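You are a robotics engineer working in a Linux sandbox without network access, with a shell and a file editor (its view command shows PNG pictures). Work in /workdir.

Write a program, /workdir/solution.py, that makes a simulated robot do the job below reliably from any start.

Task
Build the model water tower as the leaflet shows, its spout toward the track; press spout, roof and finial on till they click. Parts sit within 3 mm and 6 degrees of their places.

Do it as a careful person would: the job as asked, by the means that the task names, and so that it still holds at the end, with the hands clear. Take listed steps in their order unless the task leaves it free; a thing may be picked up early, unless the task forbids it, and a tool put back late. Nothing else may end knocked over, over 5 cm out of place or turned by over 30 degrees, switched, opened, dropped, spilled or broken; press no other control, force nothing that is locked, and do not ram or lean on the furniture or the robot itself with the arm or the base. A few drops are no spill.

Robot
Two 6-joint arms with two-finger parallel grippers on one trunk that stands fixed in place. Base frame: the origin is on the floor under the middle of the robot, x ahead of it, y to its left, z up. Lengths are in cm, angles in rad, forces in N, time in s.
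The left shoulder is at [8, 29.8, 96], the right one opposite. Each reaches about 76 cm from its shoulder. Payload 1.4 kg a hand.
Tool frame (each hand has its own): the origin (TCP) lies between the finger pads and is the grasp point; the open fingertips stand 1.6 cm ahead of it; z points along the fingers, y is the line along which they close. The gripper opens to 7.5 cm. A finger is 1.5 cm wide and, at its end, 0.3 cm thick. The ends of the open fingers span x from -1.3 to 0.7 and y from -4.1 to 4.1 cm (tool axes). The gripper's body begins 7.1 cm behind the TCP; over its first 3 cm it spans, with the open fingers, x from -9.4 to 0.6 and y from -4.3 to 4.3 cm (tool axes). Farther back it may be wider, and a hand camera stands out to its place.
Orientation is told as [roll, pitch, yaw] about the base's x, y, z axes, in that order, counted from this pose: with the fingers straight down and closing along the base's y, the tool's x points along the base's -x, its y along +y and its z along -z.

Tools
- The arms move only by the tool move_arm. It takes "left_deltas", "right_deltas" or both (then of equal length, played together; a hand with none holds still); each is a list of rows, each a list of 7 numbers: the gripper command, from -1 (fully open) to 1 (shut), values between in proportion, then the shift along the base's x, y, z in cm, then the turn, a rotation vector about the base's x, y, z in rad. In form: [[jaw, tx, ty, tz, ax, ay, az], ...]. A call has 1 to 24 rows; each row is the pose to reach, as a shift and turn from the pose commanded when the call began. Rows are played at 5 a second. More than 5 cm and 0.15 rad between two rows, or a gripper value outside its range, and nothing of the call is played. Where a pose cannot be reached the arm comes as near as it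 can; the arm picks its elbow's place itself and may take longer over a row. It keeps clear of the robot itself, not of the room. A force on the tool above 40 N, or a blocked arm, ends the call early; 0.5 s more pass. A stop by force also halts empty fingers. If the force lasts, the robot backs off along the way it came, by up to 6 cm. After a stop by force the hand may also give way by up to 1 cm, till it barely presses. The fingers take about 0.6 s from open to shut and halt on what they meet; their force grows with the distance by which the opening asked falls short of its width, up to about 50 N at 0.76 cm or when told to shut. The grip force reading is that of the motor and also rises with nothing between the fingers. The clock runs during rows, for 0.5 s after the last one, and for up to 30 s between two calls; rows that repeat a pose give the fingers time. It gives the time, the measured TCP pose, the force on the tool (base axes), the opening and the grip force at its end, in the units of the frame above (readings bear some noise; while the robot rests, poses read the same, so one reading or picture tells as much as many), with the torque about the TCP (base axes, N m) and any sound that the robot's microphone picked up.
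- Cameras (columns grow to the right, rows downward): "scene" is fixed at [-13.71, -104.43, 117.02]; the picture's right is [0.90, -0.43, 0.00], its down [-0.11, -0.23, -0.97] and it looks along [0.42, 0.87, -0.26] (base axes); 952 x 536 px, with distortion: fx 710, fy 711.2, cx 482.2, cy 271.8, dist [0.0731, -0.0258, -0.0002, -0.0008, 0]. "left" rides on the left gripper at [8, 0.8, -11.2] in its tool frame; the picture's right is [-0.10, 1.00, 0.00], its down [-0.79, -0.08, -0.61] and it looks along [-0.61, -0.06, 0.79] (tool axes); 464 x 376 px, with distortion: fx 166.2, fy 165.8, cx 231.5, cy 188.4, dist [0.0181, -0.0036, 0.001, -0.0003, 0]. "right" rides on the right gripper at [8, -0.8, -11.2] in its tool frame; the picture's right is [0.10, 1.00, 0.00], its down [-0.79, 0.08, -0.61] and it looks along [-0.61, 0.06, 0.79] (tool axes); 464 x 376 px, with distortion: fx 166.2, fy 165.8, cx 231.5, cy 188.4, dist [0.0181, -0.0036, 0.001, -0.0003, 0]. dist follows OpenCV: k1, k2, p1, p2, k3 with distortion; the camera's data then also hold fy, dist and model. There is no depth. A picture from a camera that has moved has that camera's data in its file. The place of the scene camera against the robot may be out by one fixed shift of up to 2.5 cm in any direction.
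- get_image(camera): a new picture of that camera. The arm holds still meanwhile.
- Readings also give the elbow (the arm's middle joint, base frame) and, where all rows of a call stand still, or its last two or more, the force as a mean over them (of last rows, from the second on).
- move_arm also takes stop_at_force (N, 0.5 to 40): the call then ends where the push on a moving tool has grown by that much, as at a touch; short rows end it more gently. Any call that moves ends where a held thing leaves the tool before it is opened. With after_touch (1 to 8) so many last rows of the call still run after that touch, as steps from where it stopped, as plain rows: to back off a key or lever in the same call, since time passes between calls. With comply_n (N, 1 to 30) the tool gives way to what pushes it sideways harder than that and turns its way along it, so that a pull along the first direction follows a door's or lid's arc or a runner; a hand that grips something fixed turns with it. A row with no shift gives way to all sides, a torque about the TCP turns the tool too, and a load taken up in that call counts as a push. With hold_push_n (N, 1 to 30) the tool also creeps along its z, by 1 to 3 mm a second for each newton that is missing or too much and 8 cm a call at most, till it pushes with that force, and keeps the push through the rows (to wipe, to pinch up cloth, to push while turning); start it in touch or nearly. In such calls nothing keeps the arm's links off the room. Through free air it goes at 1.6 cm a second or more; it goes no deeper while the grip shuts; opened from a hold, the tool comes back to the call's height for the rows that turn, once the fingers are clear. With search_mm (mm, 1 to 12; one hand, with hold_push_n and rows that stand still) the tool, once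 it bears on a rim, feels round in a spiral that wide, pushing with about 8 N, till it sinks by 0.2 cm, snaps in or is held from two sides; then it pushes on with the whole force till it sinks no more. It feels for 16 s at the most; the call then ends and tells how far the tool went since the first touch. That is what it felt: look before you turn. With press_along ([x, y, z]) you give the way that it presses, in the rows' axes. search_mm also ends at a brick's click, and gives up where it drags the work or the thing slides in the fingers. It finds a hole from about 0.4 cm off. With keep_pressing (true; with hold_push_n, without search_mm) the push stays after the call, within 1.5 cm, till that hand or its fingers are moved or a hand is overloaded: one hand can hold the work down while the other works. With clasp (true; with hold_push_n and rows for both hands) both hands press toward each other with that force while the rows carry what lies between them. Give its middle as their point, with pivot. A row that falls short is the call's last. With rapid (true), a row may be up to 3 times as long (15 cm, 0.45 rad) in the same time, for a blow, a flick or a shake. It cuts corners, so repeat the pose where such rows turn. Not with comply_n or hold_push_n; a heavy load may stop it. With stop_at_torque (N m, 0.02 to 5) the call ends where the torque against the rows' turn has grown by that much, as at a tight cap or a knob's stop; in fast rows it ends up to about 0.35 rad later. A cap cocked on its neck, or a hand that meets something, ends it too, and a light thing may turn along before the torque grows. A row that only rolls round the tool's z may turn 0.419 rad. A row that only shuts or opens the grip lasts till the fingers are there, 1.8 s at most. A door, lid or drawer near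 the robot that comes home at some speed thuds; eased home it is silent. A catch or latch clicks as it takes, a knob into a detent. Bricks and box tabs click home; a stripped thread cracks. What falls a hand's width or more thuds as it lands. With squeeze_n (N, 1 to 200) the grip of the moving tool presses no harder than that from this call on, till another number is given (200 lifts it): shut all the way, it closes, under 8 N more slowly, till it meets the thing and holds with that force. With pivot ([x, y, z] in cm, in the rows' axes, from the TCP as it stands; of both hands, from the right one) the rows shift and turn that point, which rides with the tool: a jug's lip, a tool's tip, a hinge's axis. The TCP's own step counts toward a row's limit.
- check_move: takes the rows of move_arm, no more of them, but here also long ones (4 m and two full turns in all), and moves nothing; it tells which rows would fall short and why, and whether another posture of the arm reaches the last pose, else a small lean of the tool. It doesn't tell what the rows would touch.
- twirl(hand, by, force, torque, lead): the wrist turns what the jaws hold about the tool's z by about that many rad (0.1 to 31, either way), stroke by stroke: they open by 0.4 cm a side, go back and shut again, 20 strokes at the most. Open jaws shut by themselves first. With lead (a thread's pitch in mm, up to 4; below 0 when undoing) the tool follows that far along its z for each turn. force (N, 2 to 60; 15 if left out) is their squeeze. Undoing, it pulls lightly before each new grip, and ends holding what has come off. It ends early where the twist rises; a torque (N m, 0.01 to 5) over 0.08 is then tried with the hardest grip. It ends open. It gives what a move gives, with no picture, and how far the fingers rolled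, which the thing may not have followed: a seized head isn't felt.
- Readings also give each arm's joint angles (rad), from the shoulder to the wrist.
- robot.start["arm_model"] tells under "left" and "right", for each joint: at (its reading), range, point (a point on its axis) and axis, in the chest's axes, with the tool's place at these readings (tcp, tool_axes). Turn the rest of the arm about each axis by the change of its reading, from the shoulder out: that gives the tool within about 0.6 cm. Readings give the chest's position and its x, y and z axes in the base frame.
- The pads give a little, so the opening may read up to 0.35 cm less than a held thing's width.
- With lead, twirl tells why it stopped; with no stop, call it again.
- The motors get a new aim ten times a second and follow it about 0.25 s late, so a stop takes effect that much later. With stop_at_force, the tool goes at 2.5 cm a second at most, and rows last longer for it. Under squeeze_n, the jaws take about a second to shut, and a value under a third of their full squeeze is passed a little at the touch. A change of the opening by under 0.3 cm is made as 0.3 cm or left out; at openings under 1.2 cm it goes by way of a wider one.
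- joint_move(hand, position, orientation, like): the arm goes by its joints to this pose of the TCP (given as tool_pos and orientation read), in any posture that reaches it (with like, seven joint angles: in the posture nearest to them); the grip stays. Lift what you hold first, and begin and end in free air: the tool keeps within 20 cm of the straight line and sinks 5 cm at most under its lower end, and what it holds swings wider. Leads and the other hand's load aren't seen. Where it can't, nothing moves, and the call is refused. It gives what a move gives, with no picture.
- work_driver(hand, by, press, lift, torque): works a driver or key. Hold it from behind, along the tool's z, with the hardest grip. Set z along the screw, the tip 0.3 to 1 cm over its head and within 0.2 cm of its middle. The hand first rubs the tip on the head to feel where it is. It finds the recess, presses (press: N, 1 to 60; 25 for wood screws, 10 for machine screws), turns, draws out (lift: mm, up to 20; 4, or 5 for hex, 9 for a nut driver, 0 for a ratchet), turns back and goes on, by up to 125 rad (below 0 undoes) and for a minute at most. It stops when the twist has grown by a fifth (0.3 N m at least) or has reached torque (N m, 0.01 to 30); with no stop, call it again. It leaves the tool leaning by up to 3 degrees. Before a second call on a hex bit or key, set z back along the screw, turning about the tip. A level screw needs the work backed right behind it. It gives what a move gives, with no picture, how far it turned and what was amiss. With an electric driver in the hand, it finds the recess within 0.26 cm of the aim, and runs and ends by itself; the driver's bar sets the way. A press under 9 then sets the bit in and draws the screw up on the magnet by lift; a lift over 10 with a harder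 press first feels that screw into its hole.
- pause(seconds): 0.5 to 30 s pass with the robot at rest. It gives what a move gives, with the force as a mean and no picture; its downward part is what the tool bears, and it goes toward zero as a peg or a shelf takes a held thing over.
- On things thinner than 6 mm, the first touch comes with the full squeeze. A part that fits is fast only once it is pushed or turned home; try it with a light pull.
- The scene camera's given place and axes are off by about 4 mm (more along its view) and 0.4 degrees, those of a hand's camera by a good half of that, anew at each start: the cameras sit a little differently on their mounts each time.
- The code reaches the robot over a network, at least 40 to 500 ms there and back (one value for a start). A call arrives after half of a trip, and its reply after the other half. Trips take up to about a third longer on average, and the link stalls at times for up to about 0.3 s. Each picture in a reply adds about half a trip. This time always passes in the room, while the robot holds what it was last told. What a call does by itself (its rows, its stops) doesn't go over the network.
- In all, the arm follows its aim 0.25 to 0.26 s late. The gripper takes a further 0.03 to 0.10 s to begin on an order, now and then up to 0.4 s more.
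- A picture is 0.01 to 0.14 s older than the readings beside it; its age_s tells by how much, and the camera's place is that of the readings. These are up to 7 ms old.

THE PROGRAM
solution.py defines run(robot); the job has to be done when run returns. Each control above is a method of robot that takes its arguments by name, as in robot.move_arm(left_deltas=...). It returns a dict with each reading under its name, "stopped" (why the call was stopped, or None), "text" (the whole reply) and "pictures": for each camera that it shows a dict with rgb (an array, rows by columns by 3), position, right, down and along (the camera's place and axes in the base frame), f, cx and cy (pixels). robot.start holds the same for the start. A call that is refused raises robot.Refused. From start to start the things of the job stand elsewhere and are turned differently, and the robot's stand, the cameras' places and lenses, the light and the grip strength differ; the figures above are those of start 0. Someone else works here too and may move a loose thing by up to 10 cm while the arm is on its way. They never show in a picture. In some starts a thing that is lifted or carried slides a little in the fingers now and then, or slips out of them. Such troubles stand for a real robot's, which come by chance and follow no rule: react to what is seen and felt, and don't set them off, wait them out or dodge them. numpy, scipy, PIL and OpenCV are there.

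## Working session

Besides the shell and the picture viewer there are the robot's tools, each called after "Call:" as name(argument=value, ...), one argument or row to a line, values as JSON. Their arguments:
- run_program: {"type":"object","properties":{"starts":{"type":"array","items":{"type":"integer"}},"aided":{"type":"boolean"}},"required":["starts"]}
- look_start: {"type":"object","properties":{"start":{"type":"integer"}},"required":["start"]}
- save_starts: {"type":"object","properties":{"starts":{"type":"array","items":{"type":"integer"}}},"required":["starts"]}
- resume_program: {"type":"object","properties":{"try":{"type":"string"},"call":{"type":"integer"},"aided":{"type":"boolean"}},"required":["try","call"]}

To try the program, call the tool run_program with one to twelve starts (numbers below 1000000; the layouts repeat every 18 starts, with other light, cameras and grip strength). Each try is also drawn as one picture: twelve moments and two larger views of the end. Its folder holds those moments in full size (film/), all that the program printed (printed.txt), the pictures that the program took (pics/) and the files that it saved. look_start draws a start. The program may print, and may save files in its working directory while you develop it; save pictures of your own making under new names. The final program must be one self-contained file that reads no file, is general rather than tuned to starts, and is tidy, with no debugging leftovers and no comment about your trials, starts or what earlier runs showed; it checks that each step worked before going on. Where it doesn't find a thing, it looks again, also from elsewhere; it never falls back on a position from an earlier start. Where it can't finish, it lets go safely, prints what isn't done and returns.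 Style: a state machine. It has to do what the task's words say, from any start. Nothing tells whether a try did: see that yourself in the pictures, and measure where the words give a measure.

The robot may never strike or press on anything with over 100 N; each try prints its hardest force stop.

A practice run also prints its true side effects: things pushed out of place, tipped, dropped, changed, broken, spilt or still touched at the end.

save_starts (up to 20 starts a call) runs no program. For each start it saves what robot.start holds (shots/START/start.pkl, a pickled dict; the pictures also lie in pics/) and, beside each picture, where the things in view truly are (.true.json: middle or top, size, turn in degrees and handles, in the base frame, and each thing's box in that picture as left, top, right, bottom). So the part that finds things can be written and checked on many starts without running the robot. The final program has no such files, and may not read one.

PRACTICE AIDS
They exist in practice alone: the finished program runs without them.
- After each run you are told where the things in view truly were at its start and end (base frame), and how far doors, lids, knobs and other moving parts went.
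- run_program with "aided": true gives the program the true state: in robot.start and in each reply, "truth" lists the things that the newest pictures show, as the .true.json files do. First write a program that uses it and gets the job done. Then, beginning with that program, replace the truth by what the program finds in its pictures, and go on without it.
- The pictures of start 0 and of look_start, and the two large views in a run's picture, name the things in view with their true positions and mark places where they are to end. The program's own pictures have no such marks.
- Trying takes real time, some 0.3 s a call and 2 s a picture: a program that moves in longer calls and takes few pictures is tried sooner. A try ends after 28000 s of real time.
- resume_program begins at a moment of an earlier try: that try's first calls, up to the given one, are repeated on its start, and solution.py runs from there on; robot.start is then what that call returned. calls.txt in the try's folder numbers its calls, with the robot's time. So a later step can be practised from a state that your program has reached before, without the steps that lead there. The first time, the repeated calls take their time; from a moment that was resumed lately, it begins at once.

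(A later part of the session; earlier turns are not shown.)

```bash
cd /workdir; for f in src/h_*.py dev/dbg.py; do echo "#### $f"; cat $f; done
```

```text
#### src/h_find.py
from g_grasp import *
from scipy.spatial.transform import Rotation

# ----------------------------------------------------------------------------
# Finding things: colours propose poses, edges confirm them
# ----------------------------------------------------------------------------
TONES = np.array([[1 / 3, 1, -0.5], [1 / 3, 0, 1], [1 / 3, -1, -0.5]], np.float32)
HOMES = {BENT: [at(-4.5, 5, 0.8), at(-4.5, -5, 0.8)], LADDER: [at(5.5, 5, 0.8)]}


def tones(rgb):
    """Lightness, warmth and greenness, on scales that light and exposure only shift."""
    return np.log(np.asarray(rgb, np.float32) + 8) @ TONES


def misfit(seen, expected, shade, cast=0.035):
    """From 0 to 1: how unlike the tones seen are those expected, allowing that much for shade and colour cast."""
    off, cast = seen - expected, cast + 0.1 * np.abs(expected[..., 1])
    d = (off[..., 0] / shade) ** 2 + (off[..., 1] / cast) ** 2 + (2 * off[..., 2] / cast) ** 2
    return d / (d + 4)


def local_median(image, window):
    """The median of an image of tones, about zero, over so many pixels each way."""
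    coded = np.clip(image[::2, ::2] * [80, 160, 320] + 128.5, 0, 255).astype(np.uint8)
    median = (cv2.medianBlur(coded, 2 * min(60, int(window / 4) + 1) + 1) - 128.0) / [80, 160, 320]
    return cv2.resize(median.astype(np.float32), image.shape[1::-1])


class Tints:
    """A view's tones, and for each pixel how strange it is beside the known scene and beside its surroundings.
    size (cm) is that of the largest thing that is looked for."""

    def __init__(self, view, scene, hands, size):
        self.view = view
        uv = np.mgrid[0.5:view.size[0]:2, 0.5:view.size[1]:2].T
        rays, ground = view.rays(uv).reshape(-1, 3), view.on_level(uv, TABLE_Z)
        depth, colour, normal = cast_scene(scene, self.eye, rays)
        for shape, T, grow in hands:
            depth[np.isfinite(shape.cast(T, self.eye, rays, grow + 0.1)[0])] = 0
        self.depth, level = depth.reshape(uv.shape[:2]), tones(TABLE_GREY)
        expected = tones(shaded(np.where(np.isnan(colour), TABLE_GREY, colour), normal)).reshape(ground.shape)
        seen, free = tones(view.smooth), self.depth > 0
        small = cv2.resize(seen, free.shape[::-1], interpolation=cv2.INTER_AREA)
        table = (small - expected)[free & (np.abs(ground[..., :2] - [43, 3]) < [23, 38]).all(-1)]
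        table = table if len(table) > 300 else (small - expected)[free]
        white = np.median(table[table[:, 1] < np.percentile(table[:, 1], 60)], 0)
        off, window = small - expected - white, 1.2 * size * self.scale
        light = (white + local_median(off * (free & (np.abs(off[..., 1]) < 0.15))[..., None], window)).astype(np.float32)
        self.small = small - light
        self.strange = misfit(self.small, level + local_median((self.small - level) * free[..., None], window), 0.13)
        shade = np.where(np.abs(expected - level).max(-1) < 0.01, np.float32(0.13), np.float32(0.3))
        for step in ((0, 0), (0, 1), (0, -1), (1, 0), (-1, 0)):
            shifted_scene = np.roll(expected, step, (0, 1)), np.roll(shade, step, (0, 1))
            self.strange = np.minimum(self.strange, misfit(self.small, *shifted_scene))
        self.layers = np.dstack([seen - cv2.resize(light, view.size), cv2.resize(self.strange, view.size)])
        du, dv = view.du / (view.smooth + 20), view.dv / (view.smooth + 20)
        grain = np.dstack([(du * du - dv * dv).sum(2), 2 * (du * dv).sum(2)])
        self.ridges = cv2.GaussianBlur(grain / ((du * du + dv * dv).sum(2, keepdims=True) + 0.004), (0, 0), 1.1)

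    @property
    def eye(self):
        return self.view.T[:3, 3]

    @property
    def scale(self):
        """Pixels for a centimetre on the table."""
        return self.view.focal[0] / max(self.eye[2] - TABLE_Z, 12)

    def shows(self, points):
        """The points' pixels, and whether each is in sight."""
        uv = self.view.project(points)
        depth = lookup(self.depth, uv / 2 - 0.25, cv2.INTER_NEAREST)
        return uv, self.view.inside(uv, 0) & (depth > np.linalg.norm(points - self.eye, axis=-1) - 0.3)

    def blobs(self, colour, radius, points):
        """How much each point looks like the middle of a patch of that colour and radius."""
        gain = self.strange - np.minimum(misfit(self.small, tones(colour), 0.25),
                                         misfit(self.small, tones(np.multiply(colour, 0.5)), 0.3, 0.06))
        gain = np.maximum(gain, -0.1) * (self.depth > 0)
        uv, shown = self.shows(points)
        return lookup(cv2.GaussianBlur(gain.astype(np.float32), (0, 0), 0.25 * radius * self.scale), uv / 2 - 0.25) * shown

    def agreement(self, part, poses):
        """For each pose: how much better the part explains the pixels that it covers, and how many those are."""
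        points, normals, colours = part.speckles
        turns = poses[:, :3, :3].transpose(0, 2, 1)
        points, normals = points @ turns + poses[:, None, :3, 3], normals @ turns
        back = self.eye - points
        cover = (normals * back).sum(-1) * self.view.focal.prod() / (back * back).sum(-1) ** 1.5
        which, speckle = np.nonzero(cover > 0)
        uv, shown = self.shows(points[which, speckle])
        cover, layers = cover[which, speckle] * shown, lookup(self.layers, uv)
        facing = unit(normals[which, speckle])
        steep = np.minimum(1 - facing[:, 2], 1)
        gain = layers[:, 3] - misfit(layers[:, :3], tones(shaded(colours[speckle], facing)), 0.22 + 0.15 * steep,
                                     0.035 + 0.05 * steep)
        return np.array([np.bincount(which, weights, len(poses)) for weights in (gain * cover, cover)])

    def alignment(self, edges, poses):
        """For each pose: how many of the edges run along ridges of the picture."""
        step = len(edges.local) // 70 + 1
        uv = self.view.project(edges.local[::step] @ poses[:, :3, :3].transpose(0, 2, 1) + poses[:, None, :3, 3])
        nu, nv = edges.normals[::step].T
        along = (lookup(self.ridges, uv) * np.column_stack([nu * nu - nv * nv, 2 * nu * nv])).sum(-1)
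        return (along * self.view.inside(uv)) @ edges.weights[::step] * step


def agreement(tints, part, poses):
    return np.hstack([sum(tint.agreement(part, poses[i:i + 500]) for tint in tints) for i in range(0, len(poses), 500)])


def refine(tints, part, T, cov, rng, ground=None):
    """The pose near T, within the spread cov about the part's middle, whose colours and outline agree best."""
    root, centre = np.linalg.cholesky(cov + 1e-12 * np.eye(6)), part.shape.centre
    cover, outlines = agreement(tints, part, T[None])[1, 0], []
    for tint in tints:
        edges = Edges(tint.view, part.shape, T)
        edges.weights *= tint.shows(apply(T, edges.local))[1]
        outlines.append(edges)
    best = np.vstack([np.zeros(6), rng.normal(size=(249, 6)) * rng.uniform(0.4, 1.2, (249, 1))])
    for _ in range(8):
        nudges = best @ root.T
        poses = np.tile(np.eye(4), (len(best), 1, 1))
        poses[:, :3, :3] = Rotation.from_rotvec(nudges[:, 3:]).as_matrix() @ T[:3, :3]
        poses[:, :3, 3] = apply(T, centre) + nudges[:, :3] - poses[:, :3, :3] @ centre
        score = agreement(tints, part, poses)[0] - 0.004 * cover * (best ** 2).sum(1)
        score += 12 * sum(tint.alignment(edges, poses) for tint, edges in zip(tints, outlines))
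        if ground:
            score -= 0.4 * cover * np.maximum(ground.lift(part, poses) - 0.1, 0)
        order = np.argsort(-score)[:20]
        elite = best[order]
        scatter = np.linalg.cholesky(0.7 * np.cov(elite.T) + 1e-4 * np.eye(6))
        best = np.vstack([elite, np.repeat(elite[:10], 10, 0) + rng.normal(size=(100, 6)) @ scatter.T])
    return poses[order[0]]


class Finder(Mover):
    def tints(self, views, size, but=()):
        found = []
        for view in views:
            with self.recalling(view):
                found.append(Tints(view, self.scene(but), self.hands(view.arm), size))
        return found

    def clearest(self, tints, point, count):
        """So many of the views that show the point's surroundings, the nearest first; with no count, all views."""
        around = point + 1.5 * np.vstack([np.eye(3), -np.eye(3)[:2]])
        merits = [(tint.shows(around)[1].mean() / norm(point - tint.eye) ** 2, tint) for tint in tints]
        return [tint for merit, tint in sorted(merits, key=lambda pair: -pair[0])[:count] if merit > 0 or not count]

    def suspects(self, part, tints, ground):
        """For each place where the part's colour shows: the views of it, and likely poses there, the best first."""
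        points, normals, colours = part.speckles
        main = (colours == part.shape.colours[0]).all(1)
        areas = np.linalg.norm(normals[main], axis=1)
        anchor, radius = areas @ points[main] / areas.sum(), math.sqrt(areas.sum() / 16)
        rests = [shifted(T, -apply(T, anchor) * [1, 1, 0]) for T, _ in part.rests]
        rises = {round(apply(T, anchor)[2] / 1.5) * 1.5 or 0.8 for T in rests}
        spots = np.array([ground.points + rise * Z for rise in rises])
        heat = sum(tint.blobs(part.shape.colours[0], radius, spots) for tint in tints).max(0)
        if part.pinches and self.leaflet.T is not None:
            across, behind, _ = apply(inv(self.leaflet.T), ground.points).transpose(2, 0, 1)
            heat[(behind > -1.5) & (np.abs(across) < 22)] = 0
        steps = (0.2 * radius + 0.15) * np.vstack([np.zeros(3), ring(1, 0, 6), ring(2, 0, 12)])
        found, hottest = [], abs(heat.max())
        while len(found) < 6 and heat.max() > 0.25 * hottest:
            peak = ground.points[np.unravel_index(heat.argmax(), heat.shape)]
            heat[np.linalg.norm((ground.points - peak)[..., :2], axis=-1) < 1.5 * radius + 1.5] = 0
            seeing, seeds = self.clearest(tints, peak + Z, 3 if part.pinches else None), []
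            for rest in rests if seeing else []:
                yaws = np.arange(0, 2 * np.pi / (len(part.twins) if abs(rest[2, 2]) > 0.99 else 1) - 0.01, np.pi / 10)
                if part.faces_robot:
                    yaws = np.linspace(-0.6, 0.6, 5) - np.pi / 2
                poses = np.array([at(*(peak + step)[:2], 0, yaw) @ rest for yaw in yaws for step in steps])
                poses[:, 2, 3] += ground.lift(part, poses)
                score = agreement(seeing, part, poses)[0].reshape(len(yaws), -1)
                top = score.max(1) * (1.3 if rest[2, 2] > 0.9 else 1)
                seeds += [(top[i], poses[i * len(steps) + score[i].argmax()])
                          for i in np.flatnonzero((top >= np.roll(top, 1)) & (top >= np.roll(top, -1)))]
            found.append((seeing, [T for _, T in sorted(seeds, key=lambda seed: -seed[0])]))
        return found

    def confirm(self, body, tints):
        """Fits the body to the views in turn. Gives the share of its edges that were found, and a weight of evidence."""
        fits = []
        for tint in tints:
            with self.recalling(tint.view):
                cov = self.sighting(tint.view, body, body.centre)[1]
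                vague = math.sqrt(np.trace(cov[:3, :3])) > 0.8
                start = refine([tint], body.part, body.pose, cov, self.rng) if vague else None
                fits.append(self.measure(tint.view, body, start, may_move=False))
        found, count = sum(fit.count * fit.match * (1 if fit.good else 0.6) for fit in fits), sum(fit.count for fit in fits)
        gain, cover = agreement(tints, body.part, body.pose[None])[:, 0]
        self.notes.append((round(found - 0.3 * count + 0.05 * gain), body.name, body.centre, body.T[:3, 2], " ".join("%.2f/%.0f%s" % (f.match, f.count, "" if f.good else "!") for f in fits)))  #DBG
        return found / (count + 5) * (gain > 0.03 * cover), found - 0.3 * count + 0.05 * gain

    def locate(self, body, views, area):
        """Looks for the body within the area (two corners), and where it is believed to be; tells whether it was found."""
        part, before, best, best_merit, tried = body.part, self.snapshot(), None, 0.0, []
        self.notes = []  #DBG
        tints = self.tints(views, 7 if part.pinches else 22, self.stack(body))
        if body.T is not None:
            match, merit = self.confirm(body, self.clearest(tints, body.centre, 4))
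            print("      believed", *self.notes[0])  #DBG
            if match > 0.38 and body.base:
                return True
            if match > 0.38:
                best, best_merit = self.snapshot(), 1.15 * merit
            self.restore(before)
        ground = Ground([(each.shape, each.T) for each in self.bodies[:3] if part.pinches and each.T is not None], *area)
        if part.pinches:
            rough, fine = spread([0.1 * part.shape.radius + 0.1] * 2 + [0.3], 0.1), spread([0.3, 0.3, 0.2], 0.08)
        else:
            rough, fine = spread([0.01 * part.shape.radius ** 2] * 2 + [0.01], [0.001, 0.001, 0.12]), spread([3, 3, 0.02], [0.001, 0.001, 0.1])
        places = [[0.0, seeing, poses] for seeing, poses in self.suspects(part, tints, ground)]
        for turn in range(10 if part.pinches else 4):
            for place in places:
                merit, seeing, poses = place
                if turn >= len(poses) or (turn >= (2 if part.pinches else 1) and merit < 0.5 * best_merit) or (turn >= 4 and merit <= 0):
                    continue
                T = refine(seeing, part, poses[turn], rough, self.rng, ground)
                if any(part.alike(T, other) for other in tried):
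                    continue
                tried.append(T)
                self.put(body, T, fine)
                match, merit = self.confirm(body, seeing)
                merit *= 1.15 if T[2, 2] > 0.9 else 1
                place[0] = max(place[0], merit)
                if match > 0.38 and merit > best_merit:
                    best, best_merit = self.snapshot(), merit
                self.restore(before)
        [print("      found" if best else "      NOT found", *note) for note in sorted(self.notes, key=lambda n: -n[0])[:2 * bool(part.pinches)]]  #DBG
        self.restore(best or before)
        return bool(best)

    def plug(self, body, base, T, cov):
        """Starts the body's estimate afresh, as plugged into base at the pose T."""
        self.put(body, T, spread(0, 0))
        self.rewrite(body.slot, self.body_rates(base, T[:3, 3]), 0)
        self.loosen(body, cov)
        body.base = base

    def rest(self, body):
        """Takes in that the body rests on level ground, where that agrees with what was seen of it."""
        part, T, middle = body.part, body.T, body.centre
        ups = np.array([T[:3, :3] @ twin[:3, :3] @ rest[2, :3] for rest, _ in part.rests for twin in part.twins])
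        R = turn_onto(ups[ups[:, 2].argmax()], Z) @ T[:3, :3]
        flat = pose(R, middle - R @ part.shape.centre)
        lowest, reach = apply(flat, part.shape.vertices)[:, 2].min(), part.shape.radius
        levels = Ground([(each.shape, each.T) for each in self.bodies[:3] if each.T is not None],
                        middle[:2] - reach, middle[:2] + reach).points[..., 2].ravel()
        flat[2, 3] += levels[np.abs(levels - lowest).argmin()] - lowest
        noise = spread([50, 50, 0.04], [0.015, 0.015, 5])
        noise[3:, 3:] += part.round * np.outer(T[:3, 2], T[:3, 2])
        A, H, off = carry(T[:3, 3] - middle), self.body_rates(body, T[:3, 3]), gap(T, flat)
        noise = A @ noise @ A.T
        print("      rest", body.name, carry(middle - T[:3, 3]) @ off, off @ np.linalg.solve(H @ self.cov @ H.T + noise, off))  #DBG
        if off @ np.linalg.solve(H @ self.cov @ H.T + noise, off) < 12:
            self.tie(body, None, flat, noise)

    def siding(self, view, casing):
        """The casing has fine lines all over its sides but for a plain band at its foot.
        Gives the view's evidence that it is believed the right way up (above zero) or upside down."""
        evidence = 0.0
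        with self.recalling(view):
            eye, length = view.T[:3, 3], casing.shape.high[2]
            along, across = np.mgrid[0.3:0.86:0.05, -0.7:0.71:0.07]
            for face in (casing.pose @ twin for twin in casing.part.twins):
                energies, areas = [], []
                for z in (along, length - along):
                    points = apply(face, np.dstack([np.ones_like(z), across, z]))
                    rays, reach = unit(points - eye).reshape(-1, 3), np.linalg.norm(points - eye, axis=-1).ravel()
                    shown = view.inside(view.project(points)).ravel() & (rays @ face[:3, 0] < -0.45)
                    for shape, T, *_ in self.scene([casing]) + self.hands(view.arm):
                        shown &= shape.cast(T, eye, rays, 0.15)[0] > reach - 0.4
                    below, on, above = (lookup(view.rgb, view.project(points + step * face[:3, 2]), cv2.INTER_CUBIC).sum(-1)
                                        for step in (-0.13, 0, 0.13))
                    dark = ndimage.gaussian_filter1d((below + above) / (2 * on + 1) - 1, 1.5, axis=1).ravel()
                    energies.append(np.mean(np.minimum(dark[shown] ** 2, 0.02)) if shown.mean() > 0.6 else np.nan)
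                    areas.append(cv2.contourArea(view.project(points[[0, 0, -1, -1], [0, -1, -1, 0]]).astype(np.float32)))
                if np.isfinite(energies).all():
                    print("      siding", np.sqrt(energies), np.round(areas))  #DBG
                    evidence += (energies[1] - energies[0]) / sum(energies) * min(areas) / 100
        return evidence
#### dev/dbg.py
# ---- development only: logging, overlays, checkpoints
import pickle, os, time, sys, traceback
np.set_printoptions(precision=3, suppress=True, linewidth=200)
TRUE={'water tower footing':'footing','trestle parts rack':'trestle rack','tank parts rack':'tank rack','frost casing':'frost casing','trestle bent':'bent','tank platform':'platform','water tank':'tank','tank roof':'roof','roof finial':'finial','water spout':'spout','tower ladder':'ladder','water tower leaflet':'leaflet'}
class Rec:
    def __init__(s,r): s._r=r; s.start=r.start; s.n=0; s.truth={}; s.all={}
    def __getstate__(s): return dict(n=s.n,truth=s.truth,all=s.all)
    def __getattr__(s,name):
        if name.startswith('_'): raise AttributeError(name)
        f=getattr(s._r,name)
        def g(**kw):
            r=f(**kw); s.n+=1
            for line in r.get('text','').split('\n'):
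                if 'heard' in line.lower() or (r.get('stopped') and ':' not in line[:25]): print('   #%d TEXT'%s.n,line)
            now={}
            for t in r.get('truth') or []: now.setdefault(TRUE.get(t['name'],t['name']),[]).append((np.array(t['centre']),t['yaw'],t['tilt'],s.n))
            s.all.update(now)
            if now:
                with open('truth.pkl','ab') as fh: pickle.dump((s.n,now),fh)
            for t in r.get('truth') or []:
                k=TRUE.get(t['name'],t['name']); old=s.truth.get(k); c=np.array(t['centre'])
                held=any(a.load and a.load.name==k for a in s.world.arms)
                if old is not None and k!='bent' and not held and not old[1] and norm(c-old[0])>.45: print('   #%d TRUE MOVE'%s.n,k,old[0],c,t['yaw'],t['tilt'])
                s.truth[k]=(c,held,t['yaw'],t['tilt'])
            return r
        return g
def overlay(view,fits,bodies,px=300):
    pts=np.vstack([apply(b.pose,b.shape.vertices) for b in bodies[-1:]]); uv=view.project(pts)
    m=(uv.max(0)+uv.min(0))/2; h=int(min(150,(uv.max(0)-uv.min(0)).max()*.6+22)); sc=px/(2*h)
    M=np.array([[-sc,0,px/2+sc*m[0]],[0,-sc,px/2+sc*m[1]]])
    im=cv2.warpAffine(view.rgb.astype(np.uint8),M,(px,px),flags=cv2.INTER_CUBIC); raw=im.copy()
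    for b,f in fits.items():
        if not hasattr(f,'edges'): continue
        for uv,t in zip(view.project(apply(f.T,f.edges.local))@M[:,:2].T+M[:,2],f.trust): cv2.circle(im,tuple(int(v) for v in np.rint(uv*16)),14,(0,255,0) if t>0.5 else (255,255,0) if t>.2 else (255,0,255),-1,cv2.LINE_AA,4)
    return im,raw
_look=World.look
def fits_text(v): return ' '.join('%s[%s%.2f/%.0f%s]'%(b.name[-6:] if b.part.pinches else b.name[:3],'' if f.good else '!',f.match,f.count,' s%.0f'%f.surprise if f.surprise>9 else '') for b,f in v.fits.items() if f.count)
def true_error(w,rec,b):
    def err(x):
        c=[t for t in rec.all.get(x.name,[])]
        if not c: return None
        t=min(c,key=lambda t:norm(t[0]-x.centre)); return x.centre-t[0],t
    e,f=err(b),err(w.footing)
    if e is None or f is None or e[1][3]<rec.n-2: return ''
    return '%s err %s y%.0f t%.0f'%(b.name[-6:],(e[0]-f[0]).round(2),e[1][1]-f[1][1],e[1][2])
def look(self,arms,focus=()):
    vs=_look(self,arms,focus); rec=arms[0].robot; n=rec.n-len(arms)
    for v in vs:
        n+=1; v.T=v.arm.camera
        print('   #%d look %s'%(n,v.arm.name[0]),fits_text(v))
        if focus:
            im,raw=overlay(v,v.fits,list(focus)); cv2.putText(im,'%d%s'%(n,v.arm.name[0]),(4,18),0,0.6,(255,255,0),2)
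            os.makedirs('o',exist_ok=True); cv2.imwrite('o/%04d.jpg'%n,np.hstack([im,raw])[...,::-1],[1,90])
    more=[str(g) for g in self.gains if len(g)>7]+[true_error(self,rec,b) for b in list(focus)[-1:]]
    if any(more): print('        ',*more)
    return vs
World.look=look
PARTS={p.name:p for p in list(globals().values()) if isinstance(p,Part)}
G=globals()
class Pk(pickle.Pickler):
    def persistent_id(s,o):
        if isinstance(o,Part): return ('p',o.name)
        if isinstance(o,Shape):
            for p in PARTS.values():
                if p.shape is o: return ('s',p.name)
        if isinstance(o,type) and G.get(o.__name__) is o and o.__module__==Part.__module__: return ('c',o.__name__)
        if isinstance(o,Plan): return ('n',None)
        if isinstance(o,np.ndarray) and o.ndim==3 and o.size>400000: return ('n',None)
class Up(pickle.Unpickler):
    def persistent_load(s,i): return None if i[0]=='n' else G[i[1]] if i[0]=='c' else PARTS[i[1]] if i[0]=='p' else PARTS[i[1]].shape
def entering(self,state):
    rec=self.arms[0].robot
    print('== %d %s %s  cpu %.0f'%(rec.n,state.name,self.body.name if self.body else '',time.process_time()))
    if state.name in ('PLAN','CHOOSE') and self.body and self.body.T is not None and self.body.name in rec.truth and not self.body.holder and self.body.name!='bent':
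        t=rec.truth[self.body.name]; print('      truth',t[0],t[2:],'est',self.body.centre,'%.0f %.0f'%(np.degrees(yaw_of(self.body.T)),np.degrees(angle(self.body.T[:3,2],Z))))
    if state.name in ('SURVEY','CHOOSE','PLAN','FIT','CHECK','RECOVER'):
        tr=self.trouble; self.trouble=None if state.name!='RECOVER' or isinstance(tr,Missing) else tr
        with open('ck%04d.pkl'%rec.n,'wb') as f: Pk(f).dump((self,state.name if state.name!='RECOVER' else 'SURVEY'))
        self.trouble=tr
    sys.stdout.flush()
Builder.entering=entering
def _hold_state(s): return {k:v for k,v in s.__dict__.items()}
def _spot_state(s): return dict(T=s.T,entry=s.entry)
Spot.__getstate__=_spot_state
_print=print
def print(*a,**k):
    with open('log.txt','a') as f: _print(*a,file=f,**k)
    if a and isinstance(a[0],str) and not a[0].startswith((' ','==')): _print('#%d'%REC[0].n,*a,**k)
REC=[]
def run(robot):
    if RESUME:
        w,state=Up(open(RESUME,'rb')).load(); rec=w.arms[0].robot; rec._r=robot; rec.start=robot.start; state=State[state]
    else:
        rec=Rec(robot); w=Builder(rec); state=State.SURVEY
    rec.world=w; REC.append(rec)
    if STOP:
        old=Builder.entering
        def ent(self,state):
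            old(self,state)
            if state.name=='CHOOSE' and sum(s.done for s in self.steps)>=STOP: raise KeyboardInterrupt
        Builder.entering=ent
    try: w.build(state)
    except KeyboardInterrupt: print('stopped for the test')
```

```bash
cd /workdir; for f in src/i_*.py; do echo "#### $f"; cat $f; done
```

```text
#### src/i_hands.py
from h_find import *

# ----------------------------------------------------------------------------
# The leaflet's steps
# ----------------------------------------------------------------------------


class Step:
    """One part goes onto others: its origin comes to lie at point (in their frames), turned as the footing is.

    mouth is how deep the joint is, lean the side from which the part comes, click whether it is pressed on.
    body is the one that sits there, once there is one.
    """

    def __init__(self, world, part, onto, point, mouth, lean=0.0, click=False):
        self.part, self.point, self.mouth, self.click = part, np.array(point, float), mouth, click
        self.footing, self.bases = world.footing, [body for body in world.bodies if body.part is onto]
        self.lean, self.body, self.clicked = lean, None, False

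    @property
    def done(self):
        return bool(self.body) and (self.clicked or not self.click)

    @property
    def seat(self):
        return pose(self.footing.T[:3, :3], np.mean([apply(base.T, self.point) for base in self.bases], 0))

    @property
    def entry(self):
        return self.footing.T[:3, :3] @ [0, self.lean, self.mouth + 1.7]

    def offset(self, body):
        """The nudge from the seat to the body, the part's symmetries apart."""
        off = min((gap(self.seat, body.pose @ twin) for twin in self.part.twins), key=lambda off: norm(off[3:]))
        return off * [1, 1, 1, 1, 1, not self.part.round]

    def sits(self, body):
        off, proud = self.offset(body), 0.15 * (self.click and not self.clicked)
        return norm(off[:2]) < 0.3 and -0.3 < off[2] < 0.25 + proud and norm(off[3:]) < 0.1 + proud


def leaflet_steps(world):
    return [Step(world, CASING, FOOTING, (0, 0, -0.8), 0.8),
            Step(world, BENT, FOOTING, (0, -2.1, -0.8), 0.8, lean=-1.2),
            Step(world, BENT, FOOTING, (0, 2.1, -0.8), 0.8, lean=1.2),
            Step(world, PLATFORM, BENT, (0, 0, 6.93), 0.62),
            Step(world, SPOUT, PLATFORM, (0, -3.9, 0.78), 0.87, click=True),
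            Step(world, TANK, PLATFORM, (0, 0, 0.78), 0.72, lean=0.6),
            Step(world, ROOF, TANK, (0, 0, 4.26), 0.7, click=True),
            Step(world, FINIAL, ROOF, (0, 0, 3.04), 0.46, click=True),
            Step(world, LADDER, FOOTING, (0, 3.7, -0.8), 0.8, lean=2.0)]


# ----------------------------------------------------------------------------
# Taking a part, setting it down, fitting it and pressing it home
# ----------------------------------------------------------------------------
JOINT_STIFFNESS = np.array([300, 355, 320, 15, 15, 12]) * 100.0  # N cm / rad
CLICK_FORCE = 32.0
OVERHANG = np.array([0, -2.5, 0])  # on the edge about which the platform tips under a load on the spout's peg


def backed(T, distance):
    return shifted(T, -distance * T[:3, 2])


def aims():
    """Where to aim a part beside its seat, try after try (cm, cm, rad of yaw): a widening spiral."""
    yield from (np.zeros(3), np.zeros(3))
    for i in range(1, 15):
        yield np.r_[0.055 * math.sqrt(i) * np.array([math.cos(2.4 * i), math.sin(2.4 * i)]), 0.015 * (i % 3 - 1)]


class Hands(Finder):
    def glide(self, arm, command, fastest):
        start = arm.sent
        self.send(arm, eased(lambda s: between(start, command, s), fastest) + [command])

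    def settle(self, arm, command):
        """Comes down to the command from a little above and from one side,
        which takes up the joints' play always the same way."""
        start, above = arm.sent, shifted(command, 0.25 * Z)
        aside = arm.kin.forward(arm.kin.inverse(above) + [0.007, 0, 0, 0, 0, 0])
        rows = [shifted(start, (above[2, 3] - start[2, 3]) * s * Z) for s in (0.5, 1) if start[2, 3] < above[2, 3] - 0.4]
        rows += eased(lambda s: between(rows[-1] if rows else start, aside, s), 0.8)
        self.send(arm, rows + [aside, above, shifted(command, 0.1 * Z), command, command])

    def unload(self, arm):
        self.glide(arm, shifted(arm.sent, max(arm.read[2, 3] - arm.sent[2, 3], 0) * Z), 0.5)

    def watch(self, arm, bodies, point, tools):
        """Brings the other arm's camera to where it sees the bodies near point from another side,
        clear of this arm's tool poses to come."""
        other = self.other(arm)
        room = Room(self, other)
        for q in (arm.joints(T, -1) for T in tools):
            room.add_arm(arm, q, min(arm.width + 1.5, OPEN))
        eye = (tools[0] @ arm.mount)[:3, 3]
        blockers = [(hand_shape(round(arm.width, 1), True), tools[0])]
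        T = self.viewpoint(room, bodies, point, [point - eye], (0.3, 0.55, 0.85), blockers)
        if T is None:
            self.park(other)
        else:
            self.travel(other, T, OPEN)

    def look_both(self, arm, bodies):
        views = [self.look(viewer, bodies) for viewer in (self.other(arm), arm)]
        for body in bodies:
            if absent(views, body):
                raise Outdated("the %s has slid" % body.name) if body.holder else Missing(body)
        return views

    def keep_to(self, hold, tool):
        off = gap(hold.tool, tool)
        if norm(off[:3]) > 0.7 or norm(off[3:]) > 0.15:
            raise Outdated("the plan for the %s hand is out of date" % hold.arm.name)

    def reach(self, body, hold, opening):
        """Brings the open fingers to the hold, steering by the hand's pictures."""
        arm = hold.arm

        def goal():
            return body.pose @ hold.twin @ hold.grip

        def check():
            if absent([self.look(arm, [body])], body):
                raise Missing(body)
            self.keep_to(hold, goal())

        self.travel(arm, backed(goal(), STAND_OFF), opening)
        check()
        self.straight(arm, backed(goal(), 1.5))
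        check()
        for _ in range(3):
            self.glide(arm, nudged(arm.sent, gap(arm.tool, goal())), 0.6)
            check()
            print("  grasp error", gap(arm.tool, goal()))  #DBG
            if norm(gap(arm.tool, goal())[:3]) < 0.12:
                break

    def pinch(self, body, hold):
        arm = hold.arm
        self.set_jaws(arm, 0, squeeze_n=15)
        self.set_jaws(arm, 0, squeeze_n=200)
        print("  shut", arm.width, hold.width, arm.force)  #DBG
        if not -0.4 < arm.width - hold.width < 0.2 or arm.width < 0.05:
            self.withdraw(arm, max(hold.opening, arm.width + 0.6))
            self.loosen(body, body.leeway)
            raise Trouble("the fingers did not shut on the %s as they should" % body.name)

    def withdraw(self, arm, opening):
        self.set_jaws(arm, opening)
        self.glide(arm, backed(arm.sent, STAND_OFF), 0.7)

    def take(self, body, hold):
        arm = hold.arm
        self.reach(body, hold, hold.opening)
        held = inv(arm.tool) @ body.pose
        closing = (hold.twin @ hold.grip)[:3, 1]
        centred = pose(turn_onto(held[:3, :3] @ closing, Y)) @ held
        centred[1, 3] -= apply(centred @ hold.twin, hold.grip[:3, 3])[1]
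        self.pinch(body, hold)
        self.put(body, centred, spread([0.12, 0.05, 0.12], [0.02, 0.04, 0.02]), arm)
        self.glide(arm, shifted(arm.sent, hold.spot.entry), 0.5)
        return self.look(arm, [body])

    def release(self, body, opening):
        arm = body.holder
        self.unload(arm)
        self.let_go(body)
        self.loosen(body, spread(0.08, 0.03))
        self.withdraw(arm, opening)

    def set_down(self, body, hold):
        arm = hold.arm

        def tool(height):
            return shifted(hold.spot.T, height * Z) @ hold.twin @ inv(body.T)

        self.travel(arm, tool(2.5))
        self.look(arm, [body])
        self.keep_to(hold, tool(0))
        self.straight(arm, tool(0.6))
        self.look(arm, [body])
        self.settle(arm, nudged(arm.sent, gap(arm.tool, tool(0.25))))
        self.glide(arm, nudged(arm.sent, gap(arm.tool, tool(-0.3))), 0.15)
        print("  lowered", gap(arm.sent, arm.read)[:3], arm.force, gap(tool(0), arm.tool))  #DBG
        self.release(body, hold.opening)

    def push(self, arm, point, most):
        """Bears straight down at point, harder and harder, till a click is heard; then eases off.
        Each joint is commanded as far beyond its place as it gives under that force."""
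        start, snaps = arm.read, self.snaps

        def command(force):
            q = arm.kin.inverse(shifted(start, min(arm.read[2, 3] - start[2, 3], 0) * Z))
            points, axes, _ = arm.chain(q)
            return arm.kin.forward(q - force * np.cross(axes, point - points)[:, 2] / JOINT_STIFFNESS)

        for force in np.arange(4, most + 1, 4):
            self.glide(arm, command(force), 0.4)
            drift = gap(start, arm.read)
            print("     push", force, arm.force, drift)  #DBG
            if self.snaps > snaps or arm.force[2] > most or norm(drift[:2]) > 0.6 or drift[2] < -1.8:
                break
        self.glide(arm, command(0), 0.5)

    def peck(self, arm, step, free):
        """Lowers the held part, which has so much free way to the joint's mouth; tells whether it went in."""
        hover, level = arm.sent, arm.read[2, 3]
        for over in (0.15, 0.4, 0.7):
            self.glide(arm, shifted(hover, -(free + over) * Z), 0.5)
            sunk = level - free - arm.read[2, 3]
            print("     over", over, "sunk %.2f" % sunk, arm.force)  #DBG
            if sunk > 0.3:
                self.glide(arm, shifted(hover, -(free + step.mouth + 0.3) * Z), 0.4)
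                sunk = level - free - arm.read[2, 3]
                print("     home sunk %.2f" % sunk, arm.force)  #DBG
                return sunk > step.mouth - 0.25 - 0.1 * step.click
        return False

    def peck_lightly(self, arm, step, free):
        """The same over the platform's overhang, which gives way unfelt: there the pictures tell of a touch."""
        body, platform, hover = arm.load, step.bases[0], arm.sent
        tipping = carry(platform.centre - apply(platform.T, OVERHANG)) @ np.r_[0, 0, 0, platform.T[:3, 0]]
        level = platform.T
        for over in np.arange(0.05, step.mouth + 0.2, 0.12):
            self.glide(arm, shifted(hover, -(free + over) * Z), 0.2)
            self.loosen(platform, 0.06 ** 2 * np.outer(tipping, tipping))
            self.look_both(arm, [platform, body])
            tipped, sunk = gap(level, platform.T)[3:] @ tipping[3:], step.mouth - step.offset(body)[2]
            print("     over %.2f sunk %.2f tipped %.3f" % (over, sunk, tipped), arm.force)  #DBG
            if tipped > 0.05 or sunk > step.mouth - 0.25:
                break
        self.loosen(platform, (0.01 + tipped ** 2) * np.outer(tipping, tipping))
        self.tie(platform, None, level, spread(0.1, [0.01, 0.01, 0.03]))
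        return sunk > 0.3

    def fit(self, body, hold, step):
        """Brings the held body over its seat, puts it in and lets go of it."""
        arm, both = hold.arm, step.bases + [body]

        def tool(shift, aim=np.zeros(3)):
            return nudged(step.seat, np.r_[shift + np.r_[aim[:2], 0], 0, 0, aim[2]]) @ hold.twin @ inv(body.T)

        def above(height, aim=np.zeros(3)):
            return tool((step.mouth + height) * Z, aim)

        self.travel(arm, tool(step.entry))
        self.watch(arm, both, step.seat[:3, 3] + step.mouth * Z, [above(0.3), backed(tool(0 * Z), STAND_OFF)])
        self.look_both(arm, both)
        self.keep_to(hold, tool(0 * Z))
        self.straight(arm, above(0.9))
        self.look_both(arm, both)
        self.settle(arm, nudged(arm.sent, gap(arm.tool, above(0.45))))
        self.look_both(arm, both)
        hover, last = nudged(arm.sent, gap(arm.tool, above(0.25))), np.zeros(3)
        for aim in aims():
            hover = nudged(hover, gap(above(0.25, last), above(0.25, aim)))
            for _ in range(5):
                self.settle(arm, hover)
                self.look_both(arm, both)
                self.keep_to(hold, tool(0 * Z))
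                lack = gap(arm.tool, above(0.25, aim))
                hover, last = nudged(hover, 0.6 * lack), aim
                print("  hover", aim, step.offset(body))  #DBG
                if norm(step.offset(body)[:2] - aim[:2]) < 0.08:
                    break
            peck = self.peck_lightly if step.part is SPOUT else self.peck
            went_in = peck(arm, step, step.offset(body)[2] - step.mouth)
            self.loosen(body, spread(0.02, 0.006))
            self.loosen(self.footing, SLID / 100)
            if went_in:
                break
        else:
            self.straight(arm, above(1.5))
            raise Trouble("the %s does not go in" % body.name)
        if step.click and step.part is not SPOUT and arm.tool[2, 2] < -0.85:
            self.push(arm, body.centre, CLICK_FORCE)
        self.release(body, hold.opening)

    def press(self, body, hold):
        """Presses a fitted body home."""
        arm, straddle = hold.arm, body.part is SPOUT
        opening = hold.width if straddle else hold.opening
        self.reach(body, hold, opening)
        if straddle:
            self.glide(arm, shifted(arm.sent, -0.5 * Z), 0.2)
            self.push(arm, apply(body.T, [0, 1.4, 2.3]), CLICK_FORCE + 4)
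        else:
            self.pinch(body, hold)
            self.push(arm, body.centre, CLICK_FORCE)
        self.withdraw(arm, opening)
        self.loosen(body, spread([0.03, 0.03, 0.12], 0.03))
```

```bash
cd /workdir; for f in src/k_*.py dev/mock.py dev/replay.py dev/t29.py dev/t40.py dev/ov.py; do echo "#### $f"; cat $f; done
```

```text
#### src/k_job.py
from i_hands import *
from enum import Enum

# ----------------------------------------------------------------------------
# The state machine
# ----------------------------------------------------------------------------
State = Enum("State", "SURVEY CHOOSE INSPECT PLAN TAKE SET_DOWN FIT PRESS CHECK RECOVER FINISH")
MOST_TROUBLES = 14
MOST_PRESSES = 4


class Builder(Hands):
    """Each state has a method of its name that does its work and gives the next state."""

    def __init__(self, robot):
        super().__init__(robot)
        self.steps = leaflet_steps(self)
        self.step = self.body = self.holds = self.trouble = None
        self.failed, self.troubles, self.presses, self.surveys = [], 0, 0, 0
        self.lost = set(self.bodies)

    def build(self, state=State.SURVEY):
        while state:
            self.entering(state)  #DBG
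            try:
                state = getattr(self, "on_" + state.name.lower())()
            except Trouble as trouble:
                print("%s: %s" % (state.name.lower(), trouble))
                self.trouble, self.troubles = trouble, self.troubles + (0.5 if isinstance(trouble, Outdated) else 1)
                state = State.RECOVER if self.troubles <= MOST_TROUBLES else State.FINISH

    def on_survey(self):
        """Looks the whole table over and finds what is not where it was believed to be."""
        views = []
        if not self.surveys:
            for arm in self.arms:
                views.append(self.photograph(arm))
                self.measure_fingers(views[-1])
        self.surveys += 1
        views += self.overview(self.surveys > 1)
        for body in self.bodies[:4]:
            self.review(body, views, ((22, -48), (85, 52)))
        for view in views:
            with self.recalling(view):
                for body in self.known(self.bodies[3:]):
                    self.measure(view, body, may_move=False)
        if self.lost & set(self.bodies[:3]):
            raise Trouble("the footing and both racks must be found first")
        right, left = self.trestle_rack.T[1, 3], self.tank_rack.T[1, 3]
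        self.wall = left + 31
        for body in sorted(self.bodies[4:], key=lambda body: -body.shape.radius * (body.part is not CASING or 0.7)):
            homes = [self.trestle_rack.T @ home for home in HOMES.get(body.part, [])]
            homes = [T for T in homes if all(norm((other.pose - T)[:3, 3]) > 1 for other in self.known())]
            if body.T is None and homes:
                self.plug(body, self.trestle_rack, homes[0], spread(0.1, 0.02))
            self.review(body, views, ((20, right - 18), (68, left + 22)))
        if self.lost - {self.leaflet} and self.surveys == 1:
            return State.SURVEY
        return State.CHOOSE

    def review(self, body, views, area):
        """Checks that the body is where it was; if not, looks for it, and takes what is plugged into it along."""
        if body.holder:
            return
        if body not in self.lost:
            fits = []
            for view in sorted(views, key=lambda view: norm(view.T[:3, 3] - body.centre))[:4]:
                with self.recalling(view):
                    fits.append(self.measure(view, body, may_move=not body.base))
            if any(fit.good for fit in fits) or max(fit.count for fit in fits) < 15:
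                return
        before, riders = self.snapshot(), [(rider, inv(body.T) @ rider.T) for rider in self.stack(body)[1:]]
        for rider, _ in riders:
            rider.T = None
        if self.locate(body, views, area):
            self.lost.discard(body)
            for rider, T in riders:
                self.plug(rider, rider.base, body.T @ T, spread(0.05, 0.01))
        elif riders or any(step.body is body for step in self.steps):
            self.restore(before)
        else:
            body.T, body.base = None, None
            self.lost.add(body)

    def on_choose(self):
        """Picks the first step that is not done, and the body for it."""
        for step in self.steps:
            if step.body and not step.body.base:
                step.body, step.clicked = None, False
        step = next((step for step in self.steps if not step.done), None)
        if step is None:
            return State.FINISH
        if step is not self.step:
            self.step, self.failed, self.presses = step, [], 0
        held = next((arm.load for arm in self.arms if arm.load), None)
        spare = [body for body in self.bodies if body.part is step.part and all(body is not s.body for s in self.steps)]
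        self.body = held or step.body or min(spare, key=lambda body: body.T is None)
        if self.body.T is None:
            raise Missing(self.body)
        return State.PLAN if held else State.PRESS if step.body else State.INSPECT

    def on_inspect(self):
        """Takes a close look at the body and its neighbours."""
        body, views = self.body, []
        for _ in range(2):
            views.append(self.close_view([body], body.centre, views))
        reach = 2 + body.shape.radius
        if not self.locate(body, views, (body.centre[:2] - reach, body.centre[:2] + reach)):
            raise Missing(body)
        self.lost.discard(body)
        if self.step.sits(body):
            self.step.body, body.base = body, self.step.bases[0]
            return State.CHOOSE
        if not body.base:
            self.rest(body)
        for other in self.known([body] + self.bodies[:4]):
            for view in views if norm(other.centre - body.centre) < 12 and not other.base else []:
                with self.recalling(view):
                    self.measure(view, other)
        if body.part is CASING:
            self.tell_ends(body, views)
        return State.PLAN

    def tell_ends(self, casing, views):
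        """Looks at the casing from more sides till it is clear which end is its foot."""
        evidence = sum(self.siding(view, casing) for view in views)
        rises = (0.3, 0.5) if abs(casing.T[2, 2]) > 0.7 else (1.0, 1.3)
        while abs(evidence) < 1 and len(views) < 6:
            views.append(self.close_view([casing], casing.centre, views[-2:], rises, [casing]))
            evidence += self.siding(views[-1], casing)
        print("      upright", evidence, casing.T[:3, 2])  #DBG
        if evidence + 0.4 * casing.T[2, 2] < 0:
            self.reframe(casing, pose(rot(np.pi * X), casing.shape.high[2] * Z))

    def on_plan(self):
        body, step = self.body, self.step
        plan = Plan(self, body, self.failed, grips_of(body.part))
        self.holds = plan.to_seat(step.seat, step.entry) if body.part is step.part else None
        self.seated_next = bool(self.holds) and len(self.holds) == 2
        if self.holds is None:
            self.holds = plan.to_station()
            self.troubles += 1
        if self.holds is None or self.troubles > MOST_TROUBLES:
            raise Trouble("there is no way to move the %s" % body.name)
        print("   plan", [(h.arm.name, h.tool[:3, 3].round(1), h.tool[:3, 2].round(2), h.width, h.opening) for h in self.holds], getattr(plan, "cost", None))  #DBG
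        return State.TAKE if not body.holder else State.FIT if self.seated_next else State.SET_DOWN

    def attempt(self, action, hold, *more):
        """Does the action with the hold, which is shunned from then on if it goes wrong."""
        try:
            return action(self.body, hold, *more)
        except Trouble as trouble:
            if type(trouble) is Trouble:
                self.failed.append(hold)
            raise

    def on_take(self):
        self.attempt(self.take, self.holds[0])
        return State.PLAN

    def on_set_down(self):
        self.attempt(self.set_down, self.holds[1])
        return State.CHOOSE

    def on_fit(self):
        snaps = self.snaps
        self.attempt(self.fit, self.holds[1], self.step)
        self.step.body, self.body.base, self.step.clicked = self.body, self.step.bases[0], self.snaps > snaps
        return State.CHECK

    def on_press(self):
        holds = Plan(self, self.body, self.failed, press_grips(self.body.part)).in_place()
        if holds is None or self.presses == MOST_PRESSES:
            print("the %s was not heard to click" % self.body.name)
            self.step.clicked = True
            return State.CHOOSE
        snaps = self.snaps
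        self.holds = holds
        print("   plan", [(h.arm.name, h.tool[:3, 3].round(1), h.tool[:3, 2].round(2), h.width, h.opening) for h in self.holds[:1]])  #DBG
        try:
            self.attempt(self.press, holds[0])
        finally:
            self.step.clicked = self.snaps > snaps
        self.presses += 1
        self.failed.append(holds[0])
        return State.CHECK

    def on_check(self):
        """Looks whether the body sits in its seat; if it does not, it counts as loose again."""
        step, body, arm = self.step, self.body, self.holds[0].arm
        both = step.bases + [body]
        views = [self.look(viewer, both) for viewer in (self.other(arm), arm)]
        print("  check", step.offset(body))  #DBG
        while not (seen(views, body) and step.sits(body)) and len(views) < 5:
            self.loosen(body, ROCKED)
            views.append(self.close_view(both, body.centre, views[-2:], (0.3, 0.55, 0.85), both))
            print("  check", step.offset(body))  #DBG
        if not seen(views, body):
            body.base = None
            raise Missing(body)
        if not step.sits(body):
            body.base = None
            raise Trouble("the %s does not sit in its place" % body.name)
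        self.tie(body, body.base, nudged(body.T, -step.offset(body)), spread([0.05, 0.05, 0.12], 0.03))
        return State.CHOOSE

    def on_recover(self):
        """Gets the hands out of whatever they are near."""
        if isinstance(self.trouble, Missing):
            self.lost.add(self.trouble.body)
        for arm in self.arms:
            arm.sent = arm.read
            if Room(self, arm, [arm.load]).clearance(arm.q, arm.width, self.load_of(arm)) < 0.8:
                if arm.load:
                    self.glide(arm, shifted(arm.sent, 1.5 * Z), 0.5)
                else:
                    self.withdraw(arm, arm.width + 0.6)
        return State.SURVEY if self.lost - {self.leaflet} else State.CHOOSE

    def on_finish(self):
        """Sets down what a hand still holds, takes both hands clear, and tells what is not done."""
        for arm in self.arms:
            try:
                if arm.load:
                    holds = Plan(self, arm.load, [], grips_of(arm.load.part)).to_station()
                    if holds:
                        self.set_down(arm.load, holds[1])
                self.park(arm)
            except Trouble as trouble:
                print("finish: %s" % trouble)
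        undone = [step.part.name for step in self.steps if not step.done]
        print("not done: " + ", ".join(undone) if undone else "the water tower is built")


def run(robot):
    Builder(robot).build()
#### dev/mock.py
"""kinematic stand-in for planning tests"""
import sys,pickle,json,time; sys.path.insert(0,'/workdir/src')
from g_grasp import *
np.set_printoptions(precision=2,suppress=True,linewidth=200)
TRUE={'water tower footing':'footing','trestle parts rack':'trestle rack','tank parts rack':'tank rack','frost casing':'frost casing','trestle bent':'bent','tank platform':'platform','water tank':'tank','tank roof':'roof','roof finial':'finial','water spout':'spout','tower ladder':'ladder','water tower leaflet':'leaflet'}
class Mock:
    def __init__(s,n): s.start=pickle.load(open(f'/workdir/shots/{n}/start.pkl','rb'))
def truths(n):
    th={}
    for c in ['scene','left','right']:
        for t in json.load(open(f'/workdir/shots/{n}/pics/000_{c}.true.json'))['things']: th[(t['name'],tuple(t['centre']))]=t
    return list(th.values())
def fill(w,things,rng):
    for t in things:
        b=next(b for b in w.bodies if b.name==TRUE[t['name']] and b.T is None)
        R=rot(Z*np.radians(t['yaw']))
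        if t['tilt']>45:
            if b.part is SPOUT: R=rot(Z*rng.uniform(0,7))@rot(Y*np.pi/2*rng.choice([-1,1]))
            else: R=rot(Z*rng.uniform(0,7))@rot(X*np.pi/2)
        c=np.array(t['centre'])
        if b.part is LEAFLET: c=c+R@[0,-1,0]
        if 0<t['tilt']<45:
            best=None
            for a in np.arange(0,6.28,.3):
                T=pose(rot(np.radians(t['tilt'])*np.array([np.cos(a),np.sin(a),0]))@R); T[:3,3]=c-T[:3,:3]@b.shape.centre
                rack=[x for x in things if x['name']=='tank parts rack'][0]; TR=at(*rack['centre'][:2],72,np.radians(rack['yaw']))
                p=apply(T,b.part.skin); d=np.minimum(TANK_RACK.shape.distance(TR,p),p[:,2]-72).min()
                if best is None or d>best[0]: best=(d,T)
            R=best[1][:3,:3]
        w.put(b,pose(R,c-R@b.shape.centre),spread(.1,.01))
    if w.bodies[3].T is None:
        f=w.bodies[0].centre; w.put(w.bodies[3],at(max(f[0]+12,62),f[1],72,-np.pi/2),spread(.1,.01))
    w.wall=w.bodies[2].T[1,3]+31
def why(room,q,width,load=None):
    arm=room.arm; joints,axes,T=arm.chain(q); links=link_spheres(joints,axes,T,arm.kin.wrist_in_tool)
    hand=apply(T,HAND_POINTS+np.outer(HAND_SIDES*width/2,Y)); pts=np.vstack([hand,links[3:]]); rad=np.r_[HAND_RADII,LINK_RADII[3:]]
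    r=[('table',(pts[:,2]-rad).min()-72),('wall',room.wall-(pts[:,1]+rad).max()),('self',(cdist(hand[::3],links[:10])-LINK_RADII[:10]).min()+1)]
    for i,(s,P) in enumerate(room.things):
        d=s.distance(P,pts)-rad; r.append(('%d%s@%s'%(i,np.round(s.high-s.low,1),np.round(apply(inv(T),pts[d.argmin()]),1)),d.min()))
    return [(n,round(float(d),2)) for n,d in sorted(r,key=lambda x:x[1])[:2]]
#### dev/replay.py
"""Replays the looks of a run from a checkpoint with the present src.  from replay import *"""
import sys,os,glob,json,re,subprocess,types,builtins
import numpy as np, cv2
def module():
    out='/workdir/tmp/sol_%d.py'%os.getpid()
    subprocess.run(['python','/workdir/dev/build.py','out='+out],check=True)
    m=types.ModuleType('solution'); src=open(out).read(); os.remove(out); sys.modules['solution']=m
    exec(compile(src,'sol','exec'),m.__dict__); m.print=builtins.print; m.World.look=m._look
    return m
S=module()
def rundir(name): return sorted(glob.glob('/workdir/runs/%s'%name.replace('_','_start')))[0]
IDX={}
def picture(d,n):
    if d not in IDX:
        fs=sorted((x for x in glob.glob(d+'/pics/*.json') if 'true' not in x and '/000_' not in x),key=lambda x:int(os.path.basename(x).split('_')[0]))
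        ns=[int(l.split()[0]) for l in open(d+'/calls.txt') if 'get_image' in l]
        IDX[d]=dict(zip(ns[::-1],fs[::-1]))
    f=[IDX[d][n]]
    p=json.load(open(f[0])); p['rgb']=cv2.imread(f[0][:-4]+'png')[...,::-1].copy()
    return f[0].split('_')[-1][:-5],p
class Stub:
    def get_image(s,camera): return {'pictures':{camera:s.p[camera]}}
class Replay:
    def __init__(s,name,call):
        s.d=rundir(name); s.n=call
        s.w,s.state=S.Up(open(s.d+'/ck%04d.pkl'%call,'rb')).load()
        s.kind={int(l.split()[0]):l.split()[-1] for l in open(s.d+'/calls.txt')}
        s.stub=Stub(); s.stub.p={}
        for a in s.w.arms:
            a.robot=s.stub
            if not hasattr(a,'rested'): a.rested=a.q
            if not hasattr(a,'lens'):
                p=json.load(open(s.d+'/pics/000_%s.json'%a.name)); p['rgb']=np.zeros((376,464,3)); a.lens=S.View(p)
    def goto(s,group):
        arms=[]
        for n in group:
            name,p=picture(s.d,n); arm=s.w.arms[name=='right']; s.stub.p[name]=p; arms.append(arm)
            q=arm.q; arm.reads(S.View(p).T@S.inv(arm.mount))
            if S.norm(q-arm.q)>1e-3: s.w.moved(arm)
        return arms
    def groups(s,a,b):
        out=[]
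        for n in range(a,b+1):
            if s.kind.get(n)=='get_image':
                if out and out[-1][-1]==n-1 and len(out[-1])<2: out[-1].append(n)
                else: out.append([n])
        return out
fits_text=S.fits_text
def sheet(ims,c,name='/workdir/m.png'):
    ims=list(ims)
    while len(ims)%c: ims.append(ims[0]*0)
    cv2.imwrite(name,np.vstack([np.hstack(ims[i:i+c]) for i in range(0,len(ims),c)])[...,::-1])
#### dev/t29.py
from replay import *
def found(n,cls=Hands):
    r=Replay(n); w=cls(r); Ts,errs,cov=pickle.load(open('/workdir/tmp/found%d.pkl'%n,'rb')); w.restore((cov,errs,Ts)); w.wall=w.bodies[2].T[1,3]+31
    return w
if __name__=='__main__':
  for n in map(int,[a for a in sys.argv[1:] if a!='q']):
    w=found(n); out=[]; used=[]
    for st in leaflet_steps():
        b=next(b for b in w.bodies if b.part is st.part and b not in used); t=time.process_time(); used.append(b)
        S=st.seat(w); p=Plan(w,b,S,S[:3,:3]@st.entry); h=p.best()
        out.append('%s:%s %.1f'%(b.name[-6:-2],'NONE' if h is None else ''.join(x.arm.name[0] for x in h[::2]),p.cost)+(' %.0fs'%(time.process_time()-t) if time.process_time()-t>5 else '')+('' if h is None else ' L%.0f'%np.degrees(angle(h[-1].tool[:3,2],-Z))))
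        w.put(b,S,spread(.1,.01)); b.base=w.bodies[0]
    print(n,' | '.join(out),flush=True)
#### dev/t40.py
from replay import *
r=Replay(sys.argv[1],int(sys.argv[2])); w=r.w; step=w.step; body=w.body; both=step.bases+[body]; ims=[]; h=body.holder
print('grip',body.T[:3,3], 'footing',w.footing.T[:3,3])
show=[int(x) for x in sys.argv[4].split(',')] if len(sys.argv)>4 else None
for g in r.groups(r.n+1,int(sys.argv[3])):
    vs=w.look(r.goto(g),both)
    print(g[0],' | '.join(v.arm.name[0]+' '+fits_text(v) for v in vs),step.offset(body).round(2),'g',body.T[:3,3].round(2),[x[1:6]+x[7:] for x in w.gains if x[0]==body.name or len(x)>7])
    for n,v in zip(g,vs):
        v.T=v.arm.camera
        if show is None or n in show: ims.append(S.overlay(v,v.fits,both,400)[0])
sheet(ims[:12],4)
#### dev/ov.py
"""python dev/ov.py RUN_startS a b [raw] | python dev/ov.py RUN n,n,n [raw]"""
import sys,glob,cv2,numpy as np
d=sorted(glob.glob('/workdir/runs/%s'%sys.argv[1].replace('_','_start')+('' if '_' in sys.argv[1] else '*')))[0]; raw='raw' in sys.argv
want=set(map(int,sys.argv[2].split(','))) if ',' in sys.argv[2] else set(range(int(sys.argv[2]),int(sys.argv[3])+1))
ims=[cv2.imread(f) for f in sorted(glob.glob(d+'/o/*.jpg')) if int(f[-8:-4]) in want]
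if not raw: ims=[i[:,:i.shape[1]//2] for i in ims]
c=min(len(ims),2 if raw else 5)
while len(ims)%c: ims.append(ims[0]*0)
cv2.imwrite('/workdir/m.png',np.vstack([np.hstack(ims[i:i+c]) for i in range(0,len(ims),c)]))
```

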